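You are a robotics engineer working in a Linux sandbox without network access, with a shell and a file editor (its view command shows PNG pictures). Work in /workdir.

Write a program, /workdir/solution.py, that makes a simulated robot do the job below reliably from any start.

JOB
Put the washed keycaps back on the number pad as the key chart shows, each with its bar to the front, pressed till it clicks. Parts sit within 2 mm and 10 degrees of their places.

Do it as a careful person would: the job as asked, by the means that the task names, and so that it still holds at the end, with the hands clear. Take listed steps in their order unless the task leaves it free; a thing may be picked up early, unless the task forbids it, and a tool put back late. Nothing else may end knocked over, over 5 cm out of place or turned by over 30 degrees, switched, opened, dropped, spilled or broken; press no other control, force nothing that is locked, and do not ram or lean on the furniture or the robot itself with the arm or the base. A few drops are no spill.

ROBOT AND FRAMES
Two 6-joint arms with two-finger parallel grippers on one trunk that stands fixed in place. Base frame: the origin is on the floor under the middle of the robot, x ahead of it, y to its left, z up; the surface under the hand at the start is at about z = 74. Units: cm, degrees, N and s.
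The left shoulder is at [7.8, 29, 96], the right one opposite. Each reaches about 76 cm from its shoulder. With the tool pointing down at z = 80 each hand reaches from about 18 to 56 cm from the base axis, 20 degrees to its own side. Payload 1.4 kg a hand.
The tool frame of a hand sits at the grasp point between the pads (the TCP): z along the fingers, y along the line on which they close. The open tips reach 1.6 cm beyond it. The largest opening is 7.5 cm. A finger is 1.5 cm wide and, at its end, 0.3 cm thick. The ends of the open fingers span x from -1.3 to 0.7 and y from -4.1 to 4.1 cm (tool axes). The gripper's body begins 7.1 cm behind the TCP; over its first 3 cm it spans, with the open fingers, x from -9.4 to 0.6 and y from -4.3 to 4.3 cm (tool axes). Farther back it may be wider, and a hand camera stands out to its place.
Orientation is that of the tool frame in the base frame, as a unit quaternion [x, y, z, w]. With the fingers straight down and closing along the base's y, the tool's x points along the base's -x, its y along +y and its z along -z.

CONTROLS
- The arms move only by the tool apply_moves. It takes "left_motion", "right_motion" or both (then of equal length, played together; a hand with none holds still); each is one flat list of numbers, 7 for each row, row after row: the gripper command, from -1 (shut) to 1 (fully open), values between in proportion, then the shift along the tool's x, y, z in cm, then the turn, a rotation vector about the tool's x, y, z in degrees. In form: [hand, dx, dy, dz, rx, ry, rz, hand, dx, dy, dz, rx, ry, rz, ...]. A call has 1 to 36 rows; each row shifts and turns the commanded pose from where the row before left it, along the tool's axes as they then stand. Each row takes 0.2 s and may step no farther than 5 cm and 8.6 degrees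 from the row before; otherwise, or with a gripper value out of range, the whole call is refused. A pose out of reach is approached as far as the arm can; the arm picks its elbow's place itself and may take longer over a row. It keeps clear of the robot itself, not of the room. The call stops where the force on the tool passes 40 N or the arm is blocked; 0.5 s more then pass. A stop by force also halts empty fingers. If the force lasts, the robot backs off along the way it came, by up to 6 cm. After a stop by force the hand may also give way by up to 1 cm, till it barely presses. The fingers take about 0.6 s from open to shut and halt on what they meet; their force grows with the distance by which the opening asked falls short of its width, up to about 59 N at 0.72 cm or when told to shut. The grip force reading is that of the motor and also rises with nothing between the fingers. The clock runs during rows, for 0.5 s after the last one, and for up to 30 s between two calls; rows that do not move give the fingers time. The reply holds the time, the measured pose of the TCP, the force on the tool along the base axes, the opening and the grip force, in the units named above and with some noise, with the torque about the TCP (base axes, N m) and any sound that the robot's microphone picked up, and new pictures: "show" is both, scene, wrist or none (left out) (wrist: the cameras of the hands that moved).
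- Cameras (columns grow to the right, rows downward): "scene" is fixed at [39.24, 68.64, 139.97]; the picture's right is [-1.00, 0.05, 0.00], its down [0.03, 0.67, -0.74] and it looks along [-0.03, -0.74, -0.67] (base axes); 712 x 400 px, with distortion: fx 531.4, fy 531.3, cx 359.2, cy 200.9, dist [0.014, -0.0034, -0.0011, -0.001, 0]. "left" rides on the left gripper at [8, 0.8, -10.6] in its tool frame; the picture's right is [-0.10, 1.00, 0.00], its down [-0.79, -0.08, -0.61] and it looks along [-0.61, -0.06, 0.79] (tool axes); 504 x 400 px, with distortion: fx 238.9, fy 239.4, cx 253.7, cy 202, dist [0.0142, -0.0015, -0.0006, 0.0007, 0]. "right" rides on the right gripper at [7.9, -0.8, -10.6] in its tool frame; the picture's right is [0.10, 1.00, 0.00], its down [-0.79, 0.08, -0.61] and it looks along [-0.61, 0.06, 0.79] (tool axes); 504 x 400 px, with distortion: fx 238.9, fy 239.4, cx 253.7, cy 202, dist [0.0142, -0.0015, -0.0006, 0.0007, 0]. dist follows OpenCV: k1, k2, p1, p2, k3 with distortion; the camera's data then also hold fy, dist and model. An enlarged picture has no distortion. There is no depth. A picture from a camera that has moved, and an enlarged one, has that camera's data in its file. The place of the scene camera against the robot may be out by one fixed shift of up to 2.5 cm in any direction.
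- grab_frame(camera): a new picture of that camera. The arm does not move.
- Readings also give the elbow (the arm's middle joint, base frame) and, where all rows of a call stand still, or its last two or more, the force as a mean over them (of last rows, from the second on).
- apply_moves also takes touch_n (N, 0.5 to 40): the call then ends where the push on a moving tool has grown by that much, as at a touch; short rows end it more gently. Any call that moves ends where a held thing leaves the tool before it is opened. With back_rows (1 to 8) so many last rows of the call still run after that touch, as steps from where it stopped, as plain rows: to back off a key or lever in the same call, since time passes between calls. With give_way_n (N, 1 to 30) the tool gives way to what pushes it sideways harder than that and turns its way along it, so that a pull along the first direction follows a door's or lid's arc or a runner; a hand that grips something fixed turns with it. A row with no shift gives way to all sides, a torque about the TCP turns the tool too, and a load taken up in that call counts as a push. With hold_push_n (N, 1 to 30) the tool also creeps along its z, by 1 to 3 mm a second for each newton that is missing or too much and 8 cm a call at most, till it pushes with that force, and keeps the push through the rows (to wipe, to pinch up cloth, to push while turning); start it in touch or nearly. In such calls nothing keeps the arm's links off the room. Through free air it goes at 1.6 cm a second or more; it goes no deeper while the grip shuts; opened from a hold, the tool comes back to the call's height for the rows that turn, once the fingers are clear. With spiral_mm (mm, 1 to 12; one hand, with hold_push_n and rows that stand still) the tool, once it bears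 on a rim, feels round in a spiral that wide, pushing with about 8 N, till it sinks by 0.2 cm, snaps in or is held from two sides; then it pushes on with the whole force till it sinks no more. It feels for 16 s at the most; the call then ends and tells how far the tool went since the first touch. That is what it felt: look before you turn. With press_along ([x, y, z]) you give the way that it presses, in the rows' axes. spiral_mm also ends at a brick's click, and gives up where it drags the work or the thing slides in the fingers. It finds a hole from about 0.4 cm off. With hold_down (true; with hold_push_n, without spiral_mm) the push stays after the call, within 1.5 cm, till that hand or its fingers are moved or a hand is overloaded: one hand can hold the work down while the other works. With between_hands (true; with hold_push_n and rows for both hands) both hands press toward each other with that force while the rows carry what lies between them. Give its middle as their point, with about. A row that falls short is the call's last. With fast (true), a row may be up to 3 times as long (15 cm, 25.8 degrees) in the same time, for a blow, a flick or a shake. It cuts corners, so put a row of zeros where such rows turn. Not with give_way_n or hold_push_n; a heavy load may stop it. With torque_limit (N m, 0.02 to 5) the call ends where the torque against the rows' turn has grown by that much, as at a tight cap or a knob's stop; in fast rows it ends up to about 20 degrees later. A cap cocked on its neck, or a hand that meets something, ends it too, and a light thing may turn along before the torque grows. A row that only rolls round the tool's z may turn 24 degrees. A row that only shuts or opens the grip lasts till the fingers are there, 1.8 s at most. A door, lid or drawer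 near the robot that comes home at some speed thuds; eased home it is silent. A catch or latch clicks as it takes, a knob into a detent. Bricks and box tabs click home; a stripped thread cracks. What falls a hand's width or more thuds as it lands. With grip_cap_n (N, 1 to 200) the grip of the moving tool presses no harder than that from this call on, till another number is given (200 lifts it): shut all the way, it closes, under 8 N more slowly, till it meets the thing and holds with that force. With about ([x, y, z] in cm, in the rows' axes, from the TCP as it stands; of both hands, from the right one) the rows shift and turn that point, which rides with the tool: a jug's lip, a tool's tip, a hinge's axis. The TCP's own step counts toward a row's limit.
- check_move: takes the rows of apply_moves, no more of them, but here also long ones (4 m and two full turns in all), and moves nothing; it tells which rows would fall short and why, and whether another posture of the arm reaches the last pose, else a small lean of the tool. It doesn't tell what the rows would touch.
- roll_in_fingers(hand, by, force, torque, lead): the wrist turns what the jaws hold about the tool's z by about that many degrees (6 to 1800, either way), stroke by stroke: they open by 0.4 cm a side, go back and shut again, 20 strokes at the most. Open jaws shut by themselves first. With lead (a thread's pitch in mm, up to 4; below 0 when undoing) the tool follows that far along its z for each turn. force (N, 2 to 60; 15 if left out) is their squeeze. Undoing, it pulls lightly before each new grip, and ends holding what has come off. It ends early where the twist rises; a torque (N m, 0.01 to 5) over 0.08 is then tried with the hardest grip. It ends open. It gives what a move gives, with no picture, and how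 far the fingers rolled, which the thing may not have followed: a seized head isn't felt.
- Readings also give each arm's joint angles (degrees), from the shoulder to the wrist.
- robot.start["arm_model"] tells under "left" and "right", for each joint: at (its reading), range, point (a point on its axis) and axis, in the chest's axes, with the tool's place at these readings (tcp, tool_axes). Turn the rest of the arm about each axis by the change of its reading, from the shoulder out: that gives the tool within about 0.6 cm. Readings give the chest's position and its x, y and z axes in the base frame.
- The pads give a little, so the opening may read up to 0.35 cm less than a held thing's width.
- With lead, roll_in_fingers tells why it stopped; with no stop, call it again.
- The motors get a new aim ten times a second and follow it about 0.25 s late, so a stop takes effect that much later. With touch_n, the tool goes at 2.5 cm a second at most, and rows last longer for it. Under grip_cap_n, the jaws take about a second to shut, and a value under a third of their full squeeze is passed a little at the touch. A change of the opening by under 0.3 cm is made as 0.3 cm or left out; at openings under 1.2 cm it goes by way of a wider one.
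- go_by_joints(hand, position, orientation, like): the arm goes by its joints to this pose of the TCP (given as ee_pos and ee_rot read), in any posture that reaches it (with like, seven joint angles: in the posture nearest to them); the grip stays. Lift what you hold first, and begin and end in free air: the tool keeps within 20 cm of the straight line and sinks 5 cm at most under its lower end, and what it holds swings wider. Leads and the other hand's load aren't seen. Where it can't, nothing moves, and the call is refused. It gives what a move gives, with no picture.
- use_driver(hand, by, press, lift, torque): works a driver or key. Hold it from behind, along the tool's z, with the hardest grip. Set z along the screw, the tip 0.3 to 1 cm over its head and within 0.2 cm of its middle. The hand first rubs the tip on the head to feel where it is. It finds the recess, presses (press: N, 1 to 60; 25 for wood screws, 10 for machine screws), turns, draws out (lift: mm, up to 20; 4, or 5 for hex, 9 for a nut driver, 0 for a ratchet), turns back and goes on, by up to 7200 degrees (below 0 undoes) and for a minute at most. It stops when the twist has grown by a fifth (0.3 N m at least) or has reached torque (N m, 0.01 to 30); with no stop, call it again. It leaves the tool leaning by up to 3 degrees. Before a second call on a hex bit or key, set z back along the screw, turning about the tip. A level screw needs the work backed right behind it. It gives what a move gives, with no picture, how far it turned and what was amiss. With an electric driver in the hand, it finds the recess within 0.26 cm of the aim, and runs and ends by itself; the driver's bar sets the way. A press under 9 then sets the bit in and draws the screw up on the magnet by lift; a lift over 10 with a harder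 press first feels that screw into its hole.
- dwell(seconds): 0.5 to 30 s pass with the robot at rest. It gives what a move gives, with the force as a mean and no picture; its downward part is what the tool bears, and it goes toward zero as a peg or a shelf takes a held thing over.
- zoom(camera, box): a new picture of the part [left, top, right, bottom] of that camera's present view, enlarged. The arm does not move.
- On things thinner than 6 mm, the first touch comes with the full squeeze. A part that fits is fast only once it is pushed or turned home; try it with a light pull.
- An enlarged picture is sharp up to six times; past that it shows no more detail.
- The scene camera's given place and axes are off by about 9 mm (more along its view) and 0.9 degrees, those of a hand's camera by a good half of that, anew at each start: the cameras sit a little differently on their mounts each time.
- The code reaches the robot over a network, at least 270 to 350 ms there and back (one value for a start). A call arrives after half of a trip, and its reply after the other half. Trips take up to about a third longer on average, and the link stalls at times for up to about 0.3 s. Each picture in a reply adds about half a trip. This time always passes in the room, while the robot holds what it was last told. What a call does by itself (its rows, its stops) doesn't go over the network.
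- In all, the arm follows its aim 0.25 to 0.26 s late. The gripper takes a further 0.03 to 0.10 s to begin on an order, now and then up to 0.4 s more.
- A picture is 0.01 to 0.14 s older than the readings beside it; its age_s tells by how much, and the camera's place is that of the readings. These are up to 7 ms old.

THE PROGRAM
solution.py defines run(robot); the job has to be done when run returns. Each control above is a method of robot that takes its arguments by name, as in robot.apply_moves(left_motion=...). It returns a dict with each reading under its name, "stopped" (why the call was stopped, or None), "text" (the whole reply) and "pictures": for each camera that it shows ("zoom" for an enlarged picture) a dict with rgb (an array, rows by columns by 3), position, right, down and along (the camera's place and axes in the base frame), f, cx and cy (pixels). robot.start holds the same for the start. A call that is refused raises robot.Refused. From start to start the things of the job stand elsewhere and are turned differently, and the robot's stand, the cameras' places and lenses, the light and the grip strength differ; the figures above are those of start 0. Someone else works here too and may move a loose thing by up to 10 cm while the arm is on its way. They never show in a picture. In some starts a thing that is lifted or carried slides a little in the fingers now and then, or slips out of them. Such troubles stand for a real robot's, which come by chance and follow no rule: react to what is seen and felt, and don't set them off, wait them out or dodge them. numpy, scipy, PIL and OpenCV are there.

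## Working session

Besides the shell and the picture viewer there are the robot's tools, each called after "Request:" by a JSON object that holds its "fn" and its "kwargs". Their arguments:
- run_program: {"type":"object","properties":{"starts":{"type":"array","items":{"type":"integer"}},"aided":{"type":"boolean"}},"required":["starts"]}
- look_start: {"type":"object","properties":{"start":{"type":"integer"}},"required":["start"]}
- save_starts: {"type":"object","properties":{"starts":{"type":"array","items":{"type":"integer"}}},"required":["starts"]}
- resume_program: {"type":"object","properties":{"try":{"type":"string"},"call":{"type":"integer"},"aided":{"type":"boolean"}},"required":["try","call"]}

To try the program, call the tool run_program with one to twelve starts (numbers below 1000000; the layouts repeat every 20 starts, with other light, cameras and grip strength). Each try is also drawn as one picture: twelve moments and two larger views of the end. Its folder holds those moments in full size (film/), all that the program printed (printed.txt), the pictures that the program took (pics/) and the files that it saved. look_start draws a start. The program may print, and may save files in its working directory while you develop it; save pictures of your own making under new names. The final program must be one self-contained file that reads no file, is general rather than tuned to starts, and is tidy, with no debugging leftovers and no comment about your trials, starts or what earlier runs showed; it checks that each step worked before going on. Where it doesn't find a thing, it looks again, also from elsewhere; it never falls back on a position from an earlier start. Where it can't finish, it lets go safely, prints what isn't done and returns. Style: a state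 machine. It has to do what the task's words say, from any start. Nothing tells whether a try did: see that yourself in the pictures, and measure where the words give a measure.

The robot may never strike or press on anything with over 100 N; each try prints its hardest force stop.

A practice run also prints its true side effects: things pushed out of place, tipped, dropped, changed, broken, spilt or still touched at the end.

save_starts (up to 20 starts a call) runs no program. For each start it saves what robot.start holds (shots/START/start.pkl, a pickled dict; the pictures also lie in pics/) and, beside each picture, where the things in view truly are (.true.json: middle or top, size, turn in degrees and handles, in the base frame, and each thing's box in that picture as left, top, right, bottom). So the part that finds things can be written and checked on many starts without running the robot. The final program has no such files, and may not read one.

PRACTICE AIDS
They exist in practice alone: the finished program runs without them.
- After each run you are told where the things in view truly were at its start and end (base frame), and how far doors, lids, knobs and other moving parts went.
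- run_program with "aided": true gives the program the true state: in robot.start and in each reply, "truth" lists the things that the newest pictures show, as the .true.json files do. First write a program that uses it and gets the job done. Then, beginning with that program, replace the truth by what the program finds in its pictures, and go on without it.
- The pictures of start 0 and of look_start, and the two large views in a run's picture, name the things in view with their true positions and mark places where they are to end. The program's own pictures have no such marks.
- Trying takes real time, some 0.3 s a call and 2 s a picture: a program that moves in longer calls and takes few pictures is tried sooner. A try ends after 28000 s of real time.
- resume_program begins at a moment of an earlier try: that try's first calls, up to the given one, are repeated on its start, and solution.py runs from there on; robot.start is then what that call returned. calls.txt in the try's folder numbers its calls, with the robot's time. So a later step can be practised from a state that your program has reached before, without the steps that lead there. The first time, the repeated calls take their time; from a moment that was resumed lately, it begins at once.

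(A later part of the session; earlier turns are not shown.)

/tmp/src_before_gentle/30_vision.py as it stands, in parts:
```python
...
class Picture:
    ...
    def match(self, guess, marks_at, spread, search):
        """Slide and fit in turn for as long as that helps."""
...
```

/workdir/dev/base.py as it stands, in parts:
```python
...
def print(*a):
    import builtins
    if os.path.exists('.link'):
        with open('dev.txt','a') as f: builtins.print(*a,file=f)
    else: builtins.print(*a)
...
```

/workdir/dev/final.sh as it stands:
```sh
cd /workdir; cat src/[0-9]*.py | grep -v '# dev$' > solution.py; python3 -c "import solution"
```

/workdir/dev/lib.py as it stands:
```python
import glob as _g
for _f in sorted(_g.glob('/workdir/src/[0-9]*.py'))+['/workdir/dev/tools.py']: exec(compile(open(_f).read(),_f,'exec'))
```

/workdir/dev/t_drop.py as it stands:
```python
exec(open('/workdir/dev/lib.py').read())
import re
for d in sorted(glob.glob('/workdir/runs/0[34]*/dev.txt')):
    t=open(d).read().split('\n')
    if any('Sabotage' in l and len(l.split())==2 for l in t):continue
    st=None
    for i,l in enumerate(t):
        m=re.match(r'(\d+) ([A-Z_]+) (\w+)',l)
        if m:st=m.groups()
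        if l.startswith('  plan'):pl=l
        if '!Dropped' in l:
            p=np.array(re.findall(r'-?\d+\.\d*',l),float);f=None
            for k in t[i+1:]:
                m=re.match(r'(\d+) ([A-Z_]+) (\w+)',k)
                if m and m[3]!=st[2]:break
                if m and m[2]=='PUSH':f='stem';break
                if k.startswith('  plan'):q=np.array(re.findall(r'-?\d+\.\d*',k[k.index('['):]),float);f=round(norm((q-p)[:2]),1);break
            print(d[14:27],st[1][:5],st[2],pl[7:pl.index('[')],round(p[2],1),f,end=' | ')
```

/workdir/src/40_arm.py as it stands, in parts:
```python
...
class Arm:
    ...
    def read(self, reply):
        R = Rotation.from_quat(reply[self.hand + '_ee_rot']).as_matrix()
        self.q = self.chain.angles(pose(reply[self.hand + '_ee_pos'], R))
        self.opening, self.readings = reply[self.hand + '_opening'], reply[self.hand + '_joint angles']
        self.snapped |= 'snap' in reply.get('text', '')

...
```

Request:
{"fn": "run_program", "kwargs": {"starts": [1618,1212,2000,5007,2911,2507], "aided": true}}

```text
start 1618: the program ran to its end; ended at 911 s after 405 calls; force stops 0; side effects: none; picture: runs/047_start1618/film.png
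truly, at the start (base frame, cm): number pad middle [53.9, 7.1, 74.7], turned 174.0 degrees; lock keycap middle [43.4, -7.1, 74.5], turned -115.0 degrees; slash keycap middle [42.8, -15.2, 74.5], turned -56.0 degrees; star keycap middle [58.4, 16.9, 74.5], turned -135.0 degrees; minus keycap middle [51.4, 27.7, 74.5], turned -129.0 degrees; seven keycap middle [53.4, -5.7, 74.5], turned 112.0 degrees; eight keycap middle [57.8, 23.0, 74.5], turned -97.0 degrees; nine keycap middle [37.3, -7.3, 74.5], turned -110.0 degrees; plus keycap middle [37.7, 5.3, 74.5], turned -112.0 degrees; four keycap middle [64.1, 9.0, 74.5], turned -15.0 degrees; five keycap middle [48.1, -14.6, 74.5], turned -113.0 degrees; six keycap middle [54.8, -12.5, 74.5], turned -97.0 degrees; one keycap middle [62.0, -9.8, 74.5], turned -102.0 degrees; two keycap middle [45.0, -20.5, 74.5], turned 0.0 degrees; three keycap middle [58.0, 32.5, 74.5], turned -80.0 degrees; enter keycap middle [43.6, 18.4, 74.5], turned -89.0 degrees
truly, at the end (base frame, cm): number pad middle [54.0, 7.2, 74.7], turned 175.0 degrees; lock keycap middle [56.5, 3.1, 76.3], turned 176.0 degrees; slash keycap middle [54.6, 3.3, 76.3], turned 176.0 degrees; star keycap middle [52.7, 3.4, 76.3], turned 175.0 degrees; minus keycap middle [50.8, 3.6, 76.3], turned 176.0 degrees; seven keycap middle [56.7, 5.0, 76.3], turned 175.0 degrees; eight keycap middle [54.8, 5.2, 76.3], turned 176.0 degrees; nine keycap middle [52.9, 5.3, 76.3], turned 175.0 degrees; plus keycap middle [51.1, 6.4, 76.3], turned 175.0 degrees; four keycap middle [56.8, 6.9, 76.3], turned 176.0 degrees; five keycap middle [54.9, 7.1, 76.3], turned 175.0 degrees; six keycap middle [53.0, 7.2, 76.3], turned 176.0 degrees; one keycap middle [57.0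, 8.8, 76.3], turned 175.0 degrees; two keycap middle [55.1, 9.0, 76.3], turned 175.0 degrees; three keycap middle [53.2, 9.1, 76.3], turned 175.0 degrees; enter keycap middle [51.4, 10.2, 76.3], turned 174.0 degrees
The cap "slash" slipped out of the fingers.
The cap "five" slipped out of the fingers.
All caps have clicked home and were seen in their places.

start 1212: the program ran to its end; ended at 565 s after 292 calls; force stops 0; side effects: none; picture: runs/047_start1212/film.png
truly, at the start (base frame, cm): number pad middle [48.5, 10.0, 74.7], turned -90.0 degrees; lock keycap middle [37.0, 7.2, 74.5], turned -83.0 degrees; slash keycap middle [40.3, -9.8, 74.5], turned -96.0 degrees; star keycap middle [50.0, 26.2, 74.5], turned 140.0 degrees; minus keycap middle [43.5, 37.8, 74.5], turned 136.0 degrees; seven keycap middle [40.0, 3.3, 74.5], turned -79.0 degrees; eight keycap middle [51.1, 19.0, 74.5], turned -46.0 degrees; nine keycap middle [34.9, -0.6, 74.5], turned -72.0 degrees; plus keycap middle [42.7, 20.1, 74.5], turned -110.0 degrees; four keycap middle [57.7, 25.7, 74.5], turned -104.0 degrees; five keycap middle [50.8, -3.1, 74.5], turned -100.0 degrees; six keycap middle [52.8, -9.4, 74.5], turned -45.0 degrees; one keycap middle [42.8, -1.1, 74.5], turned -77.0 degrees; two keycap middle [48.2, -8.3, 74.5], turned -66.0 degrees; three keycap middle [53.5, 30.4, 74.5], turned -50.0 degrees; enter keycap middle [34.9, 20.6, 74.5], turned -38.0 degrees
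truly, at the end (base frame, cm): number pad middle [48.6, 9.9, 74.7], turned -92.0 degrees; lock keycap middle [52.5, 12.7, 76.3], turned -92.0 degrees; slash keycap middle [52.5, 10.8, 76.3], turned -93.0 degrees; star keycap middle [52.4, 8.9, 76.3], turned -92.0 degrees; minus keycap middle [52.4, 7.0, 76.3], turned -91.0 degrees; seven keycap middle [50.6, 12.7, 76.3], turned -92.0 degrees; eight keycap middle [50.6, 10.8, 76.3], turned -92.0 degrees; nine keycap middle [50.5, 8.9, 76.3], turned -93.0 degrees; plus keycap middle [49.5, 7.0, 76.3], turned -92.0 degrees; four keycap middle [48.7, 12.8, 76.3], turned -92.0 degrees; five keycap middle [48.7, 10.9, 76.3], turned -92.0 degrees; six keycap middle [48.6, 9.0, 76.3], turned -91.0 degrees; one keycap middle [46.8, 12.9, 76.3], turned -92.0 degrees; two keycap middle [46.8, 10.9, 76.3], turned -92.0 degrees; three keycap middle [46.7, 9.0, 76.3], turned -92.0 degrees; enter keycap middle [45.7, 7.2, 76.3], turned -92.0 degrees
All caps have clicked home and were seen in their places.

start 2000: the program ran to its end; ended at 765 s after 373 calls; force stops 0; side effects: none; picture: runs/047_start2000/film.png
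truly, at the start (base frame, cm): number pad middle [48.5, 5.0, 74.7], turned -90.0 degrees; lock keycap middle [39.6, 0.9, 74.5], turned -57.0 degrees; slash keycap middle [45.7, -8.4, 74.5], turned -91.0 degrees; star keycap middle [40.3, 17.8, 74.5], turned -68.0 degrees; minus keycap middle [36.8, 26.2, 74.5], turned -72.0 degrees; seven keycap middle [51.2, -6.4, 74.5], turned -27.0 degrees; eight keycap middle [58.1, 23.3, 74.5], turned -100.0 degrees; nine keycap middle [30.0, -7.2, 74.5], turned -62.0 degrees; plus keycap middle [34.1, 7.1, 74.5], turned -98.0 degrees; four keycap middle [55.6, 12.7, 74.5], turned -93.0 degrees; five keycap middle [54.7, -12.1, 74.5], turned -80.0 degrees; six keycap middle [38.9, -3.8, 74.5], turned -64.0 degrees; one keycap middle [55.8, -3.2, 74.5], turned -73.0 degrees; two keycap middle [45.5, -24.0, 74.5], turned -11.0 degrees; three keycap middle [53.9, 22.4, 74.5], turned -109.0 degrees; enter keycap middle [50.9, 27.0, 74.5], turned -128.0 degrees
truly, at the end (base frame, cm): number pad middle [48.3, 4.7, 74.7], turned -89.0 degrees; lock keycap middle [52.1, 7.6, 76.3], turned -89.0 degrees; slash keycap middle [52.1, 5.7, 76.3], turned -90.0 degrees; star keycap middle [52.1, 3.8, 76.3], turned -89.0 degrees; minus keycap middle [52.2, 1.9, 76.3], turned -89.0 degrees; seven keycap middle [50.2, 7.5, 76.3], turned -90.0 degrees; eight keycap middle [50.2, 5.6, 76.3], turned -89.0 degrees; nine keycap middle [50.2, 3.7, 76.3], turned -89.0 degrees; plus keycap middle [49.3, 1.8, 76.3], turned -90.0 degrees; four keycap middle [48.3, 7.5, 76.3], turned -89.0 degrees; five keycap middle [48.3, 5.6, 76.3], turned -89.0 degrees; six keycap middle [48.3, 3.7, 76.3], turned -89.0 degrees; one keycap middle [46.4, 7.5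, 76.3], turned -89.0 degrees; two keycap middle [46.4, 5.6, 76.3], turned -88.0 degrees; three keycap middle [46.4, 3.7, 76.3], turned -90.0 degrees; enter keycap middle [45.5, 1.8, 76.3], turned -90.0 degrees
All caps have clicked home and were seen in their places.

start 5007: the program ran to its end; ended at 789 s after 360 calls; force stops 1, the hardest at 40 N; side effects: none; picture: runs/047_start5007/film.png
truly, at the start (base frame, cm): number pad middle [50.3, 4.2, 74.7], turned 173.0 degrees; lock keycap middle [49.9, -6.6, 74.5], turned -71.0 degrees; slash keycap middle [32.4, -9.5, 74.5], turned -104.0 degrees; star keycap middle [60.8, 5.4, 74.5], turned 107.0 degrees; minus keycap middle [52.2, 20.9, 74.5], turned -104.0 degrees; seven keycap middle [37.2, -7.1, 74.5], turned -142.0 degrees; eight keycap middle [58.2, 13.2, 74.5], turned -115.0 degrees; nine keycap middle [35.9, -3.1, 74.5], turned -99.0 degrees; plus keycap middle [38.5, 7.1, 74.5], turned -118.0 degrees; four keycap middle [58.5, 17.5, 74.5], turned -99.0 degrees; five keycap middle [54.3, -10.8, 74.5], turned -88.0 degrees; six keycap middle [58.2, -11.7, 74.5], turned -85.0 degrees; one keycap middle [61.5, -2.1, 74.5], turned -108.0 degrees; two keycap middle [39.2, -16.4, 74.5], turned -137.0 degrees; three keycap middle [59.9, 22.7, 74.5], turned -105.0 degrees; enter keycap middle [39.9, 13.2, 74.5], turned -102.0 degrees
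truly, at the end (base frame, cm): number pad middle [49.4, 4.3, 74.7], turned 176.0 degrees; lock keycap middle [52.0, 0.3, 76.3], turned 177.0 degrees; slash keycap middle [50.1, 0.5, 76.3], turned 178.0 degrees; star keycap middle [48.2, 0.6, 76.3], turned 176.0 degrees; minus keycap middle [46.3, 0.7, 76.3], turned 176.0 degrees; seven keycap middle [52.1, 2.2, 76.3], turned 178.0 degrees; eight keycap middle [50.2, 2.4, 76.3], turned 177.0 degrees; nine keycap middle [48.3, 2.5, 76.3], turned 176.0 degrees; plus keycap middle [46.5, 3.6, 76.3], turned 175.0 degrees; four keycap middle [52.2, 4.1, 76.3], turned 176.0 degrees; five keycap middle [50.3, 4.3, 76.3], turned 176.0 degrees; six keycap middle [48.4, 4.4, 76.3], turned 176.0 degrees; one keycap middle [52.4, 6.0, 76.3], turned 177.0 degrees; two keycap middle [50.5, 6.2, 76.3], turned 176.0 degrees; three keycap middle [48.6, 6.3, 76.3], turned 175.0 degrees; enter keycap middle [46.7, 7.4, 76.3], turned 174.0 degrees
The cap "zero" slipped out of the fingers.
The cap "zero" slipped out of the fingers.
All caps have clicked home and were seen in their places.

start 2911: the program ran to its end; ended at 662 s after 325 calls; force stops 0; side effects: none; picture: runs/047_start2911/film.png
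truly, at the start (base frame, cm): number pad middle [53.5, 15.0, 74.7], turned -90.0 degrees; lock keycap middle [55.2, 4.0, 74.5], turned -58.0 degrees; slash keycap middle [50.2, -5.5, 74.5], turned -56.0 degrees; star keycap middle [52.6, 26.6, 74.5], turned -98.0 degrees; minus keycap middle [57.0, 31.8, 74.5], turned -79.0 degrees; seven keycap middle [49.6, 2.7, 74.5], turned 6.0 degrees; eight keycap middle [65.3, 22.1, 74.5], turned -113.0 degrees; nine keycap middle [40.5, 2.2, 74.5], turned 60.0 degrees; plus keycap middle [43.4, 15.9, 74.5], turned -91.0 degrees; four keycap middle [63.3, 27.5, 74.5], turned -96.0 degrees; five keycap middle [59.1, -6.1, 74.5], turned -109.0 degrees; six keycap middle [45.6, 4.3, 74.5], turned -83.0 degrees; one keycap middle [56.5, -0.9, 74.5], turned -167.0 degrees; two keycap middle [63.5, -0.4, 74.5], turned -134.0 degrees; three keycap middle [63.6, 40.0, 74.5], turned 31.0 degrees; enter keycap middle [54.3, 36.1, 74.5], turned -71.0 degrees
truly, at the end (base frame, cm): number pad middle [53.5, 15.2, 74.7], turned -92.0 degrees; lock keycap middle [57.4, 17.9, 76.3], turned -92.0 degrees; slash keycap middle [57.4, 16.0, 76.3], turned -91.0 degrees; star keycap middle [57.3, 14.1, 76.3], turned -91.0 degrees; minus keycap middle [57.3, 12.2, 76.3], turned -91.0 degrees; seven keycap middle [55.5, 18.0, 76.3], turned -91.0 degrees; eight keycap middle [55.5, 16.1, 76.3], turned -91.0 degrees; nine keycap middle [55.4, 14.1, 76.3], turned -92.0 degrees; plus keycap middle [54.4, 12.3, 76.3], turned -91.0 degrees; four keycap middle [53.6, 18.0, 76.3], turned -91.0 degrees; five keycap middle [53.6, 16.1, 76.3], turned -91.0 degrees; six keycap middle [53.5, 14.2, 76.3], turned -91.0 degrees; one keycap middle [51.7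, 18.1, 76.3], turned -90.0 degrees; two keycap middle [51.7, 16.2, 76.3], turned -91.0 degrees; three keycap middle [51.6, 14.3, 76.3], turned -92.0 degrees; enter keycap middle [50.6, 12.4, 76.3], turned -92.0 degrees
All caps have clicked home and were seen in their places.

start 2507: the program ran to its end; ended at 763 s after 391 calls; force stops 0; side effects: none; picture: runs/047_start2507/film.png
truly, at the start (base frame, cm): number pad middle [50.3, 4.2, 74.7], turned 173.0 degrees; lock keycap middle [49.9, -6.6, 74.5], turned -71.0 degrees; slash keycap middle [32.4, -9.5, 74.5], turned -104.0 degrees; star keycap middle [60.8, 5.4, 74.5], turned 107.0 degrees; minus keycap middle [52.2, 20.9, 74.5], turned -104.0 degrees; seven keycap middle [37.2, -7.1, 74.5], turned -142.0 degrees; eight keycap middle [58.2, 13.2, 74.5], turned -115.0 degrees; nine keycap middle [35.9, -3.1, 74.5], turned -99.0 degrees; plus keycap middle [38.5, 7.1, 74.5], turned -118.0 degrees; four keycap middle [58.5, 17.5, 74.5], turned -99.0 degrees; five keycap middle [54.3, -10.8, 74.5], turned -88.0 degrees; six keycap middle [58.2, -11.7, 74.5], turned -85.0 degrees; one keycap middle [61.5, -2.1, 74.5], turned -108.0 degrees; two keycap middle [39.2, -16.4, 74.5], turned -137.0 degrees; three keycap middle [59.9, 22.7, 74.5], turned -105.0 degrees; enter keycap middle [39.9, 13.2, 74.5], turned -102.0 degrees
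truly, at the end (base frame, cm): number pad middle [50.4, 4.0, 74.7], turned 174.0 degrees; lock keycap middle [52.9, -0.1, 76.3], turned 172.0 degrees; slash keycap middle [51.0, 0.1, 76.3], turned 174.0 degrees; star keycap middle [49.1, 0.3, 76.3], turned 173.0 degrees; minus keycap middle [47.2, 0.5, 76.3], turned 173.0 degrees; seven keycap middle [53.1, 1.8, 76.3], turned 174.0 degrees; eight keycap middle [51.2, 2.0, 76.3], turned 174.0 degrees; nine keycap middle [49.3, 2.2, 76.3], turned 174.0 degrees; plus keycap middle [47.5, 3.4, 76.3], turned 174.0 degrees; four keycap middle [53.3, 3.7, 76.3], turned 174.0 degrees; five keycap middle [51.4, 3.9, 76.3], turned 174.0 degrees; six keycap middle [49.5, 4.1, 76.3], turned 169.0 degrees; one keycap middle [53.5, 5.6, 76.3], turned 175.0 degrees; two keycap middle [51.6, 5.8, 76.3], turned 174.0 degrees; three keycap middle [49.7, 6.0, 76.3], turned 173.0 degrees; enter keycap middle [47.9, 7.2, 76.3], turned 174.0 degrees
The cap "seven" slipped out of the fingers.
All caps have clicked home and were seen in their places.
```

```bash
cd /workdir; sed -i 's#runs/0\[34\]\*#runs/047*#' dev/t_drop.py; python3 dev/t_drop.py; echo; python3 - <<'E'
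import glob,re,numpy as np
np.set_printoptions(precision=2,suppress=True,linewidth=200)
for pat in('04[12]','047'):
    A=[];B=[];n=0;S=[]
    for d in glob.glob(f'/workdir/runs/{pat}*/dev.txt'):
        t=open(d).read().split('\n');prev=None;k=0
        for l in t:
            m=re.match(r'(\d+) ([A-Z_]+) (\w+)',l)
            if m:k=k+1 if m[2]=='INSERT' else 0;n+=m[2]=='PUSH'
            if l.startswith('  shut'):sh=float(l.split()[1])
            if l.startswith('  held') and k in(1,2):
                v=np.array(re.findall(r'-?\d+\.\d*',l),float);(A if k==1 else B).append(np.r_[v[:6],v[7]-sh])
    A=np.array(A);B=np.array(B);print(pat,len(A),'pushes',n);print(' first',A.mean(0),A.std(0));print(' second',B.mean(0),B.std(0))
E
python3 dev/summ.py -q 047 | cut -c1-200
```

```text
047_start1618 CARRY slash right tilt 30  0  79.1 8.9 | 047_start1618 INSER five left tilt 30  0  77.7 stem | 047_start2507 INSER seven left tilt 20  0  76.3 3.0 | 047_start5007 CARRY zero left tilt 0  0  77.1 0.3 | 047_start5007 CARRY zero left tilt 0  0  78.3 14.5 | 
04[12] 352 pushes 15
 first [ 0.   -0.01  0.01  0.37  0.07 -0.01 -0.  ] [0.09 0.1  0.09 0.84 0.92 0.92 0.02]
 second [ 0.   -0.01  0.02  0.87 -0.15 -0.09 -0.01] [0.09 0.1  0.1  2.13 1.91 0.88 0.02]
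047 106 pushes 3
 first [ 0.   -0.01 -0.01  0.15  0.32  0.04  0.02] [0.09 0.1  0.12 1.18 1.26 1.21 0.02]
 second [ 0.02 -0.02  0.01  0.65  0.19 -0.02 -0.02] [0.16 0.09 0.11 1.69 2.67 1.29 0.03]
== 047_start1212
66 star l0 g h0.02 I(-0.10,-0.45,1.80) I(0.01,-0.01,1.58) LEFT P17
80 slash l20 g g g g(0.09,-0.10) h-0.09 I(0.04,-0.04,1.60) P17
174 five l25 g g g g(0.04,0.19) g(0.08,-0.01) h-0.21 I(0.02,0.07,1.59) P26
273 zero r30 g h-0.20 I(-0.08,0.06,1.63) blk P26 END 292 491
== 047_start1618
57 star l20 g !Missed 0.0
76 slash r30 g g LEFT !Dropped [51.9  -2.66 79.09] <LOST@87> S f37 f54 S
92 slash r-20R179[46.2,-9.5,75.1] f70 g
99 slash l-20R102[35.8,0.0,74.9] f66 g
158 seven l30 g g g !Regrip 1.58 g(0.27,-0.24) g(0.19,-0.33) g(0.21,-0.14) g(0.14,0.16) h-0.15 I(0.10,0.03,1.66) P22
183 plus l5 g h-0.01 I(0.10,-0.33,1.82) I(0.01,0.43,2.35) I(0.37,0.18,1.81) I(-0.01,0.05,1.59) P22
228 five l30 g h-0.13 LEFT !Dropped [54.79  8.36 77.68] <LOST@237> S f50 f40 S
242 five PUSH k k k P26
294 two l15 g h0.14 I(-0.16,-0.25,1.85) I(0.13,0.18,2.07) I(0.09,0.19,2.05) I(-0.05,0.05,1.58) P26
323 one l20 g g h0.19 <PUT_ASIDE@336>
387 zero l15 g g h-0.05 I(0.01,0.04,1.63) P26 END 405 735
== 047_start2000
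97 slash l25 g g g g(0.11,0.30) g(0.29,-0.25) g(0.22,-0.10) h0.12 I(0.01,-0.03,1.61) P22
119 lock l10 g h0.14 I(-0.32,-0.15,1.87) I(0.43,-0.11,2.58) I(0.01,0.02,1.63) P22
134 nine l10 g h-0.00 I(-0.28,0.03,1.83) I(0.34,-0.22,1.83) I(0.04,0.01,1.59) P22
177 plus l10 g !Regrip 1.53 g h0.05 I(0.05,0.04,1.59) P22
244 two r20 <LOST@248> S f17 f17 pad0.0 f22 pad0.0 f21 S S S S S S S
295 two r20 g g g g(0.05,0.02) h0.01 I(0.00,0.06,1.60) P22
355 zero r20 g h-0.07 I(0.03,0.04,1.65) P22 END 373 671
== 047_start2507
66 star l30 g g g g(0.57,0.87) g(0.18,-0.58) g(0.25,-0.25) g(0.09,-0.36) !Regrip 1.67 g(0.19,-0.54) g(0.44,0.35) g(0.11,-0.10) h0.07 I(-0.06,0.05,1.61) P26
114 lock r30 g h-0.13 I(-0.11,0.04,1.65) blk blk P26!NOCLICK
130 lock PUSH k blk OUTSIDE P26
136 nine l10 g g h0.10 I(-0.19,-0.25,1.83) I(0.04,0.32,2.56) I(0.01,0.06,1.59) P26
166 seven l20 g g h-0.13 I(0.06,-0.31,1.87) LEFT !Dropped [52.63  2.28 76.34] <LOST@179> S PAD MOVED [ 1.27 -0.87  0.93 -1.39 -1.73 -0.04] f27 S
183 seven l-25R101[55.4,1.2,74.9] f28 !Replan 98 [-1.61  1.06  1.01]
185 seven r40R101[54.5,2.7,75.9] f43 !Replan 100 [-1.54  0.25  0.49]
189 seven PUSH PAD MOVED [-1.11  0.55 -0.87  0.73  1.59 -0.13] k P26
208 six r30 g h0.00 I(-0.20,-0.07,1.58) I(0.07,0.18,2.50) I(0.06,0.13,2.44) I(-0.09,0.01,1.57) blk P26
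228 five r30 g !Regrip 1.53 g h-0.16 heldshare0.45 heldshare0.45 <PUT_ASIDE@241>
280 two l25 g g g g(0.10,-0.16) g(0.09,-0.16) g(0.18,-0.45) g(0.07,0.18) h-0.16 I(-0.21,-0.18,1.77) I(-0.03,0.02,1.56) P26
315 one l15 g g g g(0.22,-0.16) g(0.17,-0.26) g(0.14,-0.24) g(0.10,0.10) h-0.09 I(-0.02,-0.25,1.81) I(-0.00,-0.01,1.69) P26
374 zero l0 g h-0.12 I(0.02,-0.14,1.43) LEFT P26 END 391 634
== 047_start2911
89 nine l0 g LEFT !Missed 0.0
107 eight l30 g h-0.47 heldshare0.47 heldshare0.47 <PUT_ASIDE@114>
118 eight l15 g g h-0.06 I(-0.27,0.10,1.83) I(0.14,-0.23,1.83) I(0.03,0.00,1.59) P26
254 one l30 g !Regrip 1.56 g g h0.10 I(0.04,0.03,1.61) P26
309 zero l5 g h-0.16 I(0.05,-0.03,1.60) P26 END 325 553
== 047_start5007
61 star l30 g !Regrip 1.64 g !Regrip 1.62 g h0.00 I(0.02,0.02,1.63) P22
155 six r30 g g h-0.18 I(0.00,-0.26,1.82) I(-0.21,0.14,1.75) I(-0.12,0.03,1.57) P22
198 three l15 g g g g(0.06,-0.11) h-0.14 I(0.04,0.35,2.48) I(-0.02,0.02,1.60) P22
231 one l35R <LOST@233> S S S S
299 zero l0 g ['stopped in row 2 (left hand): the force on the tool passed its limit at 40 N (the readings are from LEFT !Dropped [36.49  6.91 77.06] <LOST@309> S S
312 zero l0 g LEFT !Dropped [51.18  8.94 78.34] <LOST@320> S S S S S S
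346 zero l0 g h-0.07 I(0.03,0.02,1.62) P26 END 360 739
```

```bash
cd /workdir; cp /tmp/src_before_gentle/* src/; grep -c 'loose cap may have come up' src/70_job.py; bash dev/final.sh; awk 'length>120' solution.py | grep -v "^    '" | head; python3 -m pyflakes solution.py 2>&1 | head; sed -n '/^# -* the job/,$p' solution.py | sed -n '28,135p'
```

```text
1
python3.13: No module named pyflakes

class Job(Lookout):
    """The state machine: each state is the method of that name, and gives the next state."""

    def __init__(self, robot):
        super().__init__(robot)
        self.robot, self.plan, self.target = robot, None, None
        self.views, self.tries = [], Counter()
        self.trim, self.landings, self.press_force = np.zeros(3), 0, PRESS_FORCES[0]
        self.clicked, self.checked, self.unread = set(), set(), set()
        self.faults, self.quitting = 0, False

    def run(self):
        state = State.CALIBRATE
        while state is not State.DONE and self.faults < 2 * MAX_FAULTS:
            try:
                state = getattr(self, state.name.lower())()
            except Dropped:
                print(f'The cap "{self.key}" slipped out of the fingers.')
                self.last_seen[self.key] = (self.arm.tool @ self.arm.hold)[:3, 3]
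                self.arm.hold, state = None, State.LOST
            except (self.robot.Refused, ValueError, LookupError, cv2.error) as fault:
                print(f'{state.name} failed: {fault}')
                self.faults, state = self.faults + 1, State.RECOVER
            self.has_clicked()
        self.report()

    def report(self):
        seated = self.belief.seated
        left = {'not on the pad': [key for key in CHART if key not in seated],
                'on the pad, but no click was heard': [key for key in seated if key not in self.clicked],
                'clicked, but not seen in its place': [key for key in seated if key in self.clicked - self.checked]}
        for what, keys in left.items():
            if keys:
                print(f'Not done, {what}: {", ".join(keys)}.')
        if not any(left.values()):
            print('All caps have clicked home and were seen in their places.')

    def again(self, what, limit):
        """Count one more try of something with the cap at work; False once there have been too many."""
        self.tries[what, self.key] += 1
        return self.tries[what, self.key] <= limit

    def table_views(self, yaw=0):
        y = self.belief.pad[1, 3]
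        points = (37, y - 12), (58, y - 16), (37, y + 14), (57, y + 20), (47, y + 26), (46, y - 24), (64, y), (32, y)
        return [(point, FAR, yaw) for point in points]

    def urgency(self, key):
        """Fallen caps come first, then the rows from the back, each from the right; caps that keep failing wait."""
        cap, (column, row) = self.belief.loose[key], CHART[key]
        return -(self.tries['pick', key] // 8), cap[2, 3] > PAD_Z + 1.3, not standing(cap), -row, column

    def offset_from_seat(self, pad):
        """The shift and turn of the held cap from the foot of its switch."""
        return twist_of(pose(-SPOT[self.key]) @ inv(pad) @ self.arm.tool @ self.arm.hold)

    def seatable(self):
        """Whether the cap can go onto its switch as it is held now."""
        tips = apply(inv(self.arm.hold), TIPS)
        goal = self.belief.seat(self.key) @ inv(self.arm.hold)
        fits = tips[:, 2].min() > (0.52 if self.belief.flanks(self.key, self.arm.hold) else 0.3)
        return fits and norm(tips[:, :2].mean(0)) < 0.75 and self.arm.room(shifted(goal, UP * HOVER)) > 0

    def fingers_in_place(self):
        """Whether the open fingers are where they should shut."""
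        arm, exact = self.arm, self.plan.goal is None
        if standing(self.target) and self.key not in self.unread:
            self.target = self.follow_cap(self.target)
        miss = apply(arm.tool, UP * TIP_Z) - apply(self.target @ self.plan.reach, UP * TIP_Z)
        sideways = miss @ arm.tool[:3, 1]
        astride = norm(miss[:2] - sideways * arm.tool[:2, 1]) < 0.28 and abs(sideways) < 0.4
        low, high = (-0.13, 0.17) if exact else (-0.3, 0.2 if standing(self.target) else 0.35)
        return astride and low < miss[2] < high

    def fingers_on_top(self, T, seat):
        """Set the fingertips on the middle of a cap that sits on its stem. True if they got there."""
        arm, trim = self.arm, np.zeros(3)
        for attempt in range(5):
            arm.land(pose(apply(seat, UP * CAP_HEIGHT) + trim - T[:3, :3] @ POKE, T[:3, :3]), 1.5, 3)
            _, seat = self.see_on_stem()
            if seat is None:
                break
            miss = apply(arm.tool, POKE) - apply(seat, UP * CAP_HEIGHT)
            if norm(miss[:2]) < 0.22 + 0.03 * attempt:
                return True
            trim[:2] -= 0.5 * np.clip(miss[:2], -0.6, 0.6)
        return False

    def has_clicked(self):
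        """Whether the cap at work has been heard to click since it was last set on its switch."""
        if self.arm.snapped:
            self.arm.snapped = False
            self.clicked.add(self.key)
        return self.key in self.clicked

    def press_home(self):
        """Press harder and harder till the cap clicks. True if it did."""
        for force in PRESS_FORCES[PRESS_FORCES.index(self.press_force):]:
            self.arm.press(force)
            if self.has_clicked():
                self.press_force = min(force, PRESS_FORCES[-2])
                break
        return self.key in self.clicked

    def note_seated(self):
        self.belief.loose.pop(self.key, None)
        self.belief.seated[self.key] = pose(SPOT[self.key] + UP * SEAT_Z)
```

```bash
cd /workdir; cp solution.py /tmp/final_v2.py; grep -n -E 'log\(|dev_|open\(' solution.py | head
```

```text
436:        smooth = cv2.GaussianBlur(np.log(self.rgb + 20), (0, 0), 0.6 * step + 0.3)
557:    red = np.log(colours[..., 0] + 10)
579:    level = np.log(colours + 15)
665:    red, green, blue = np.moveaxis(np.log(colours + 8), -1, 0)
687:        level = cv2.GaussianBlur(np.log(colours + 20), (0, 0), 0.7)
```

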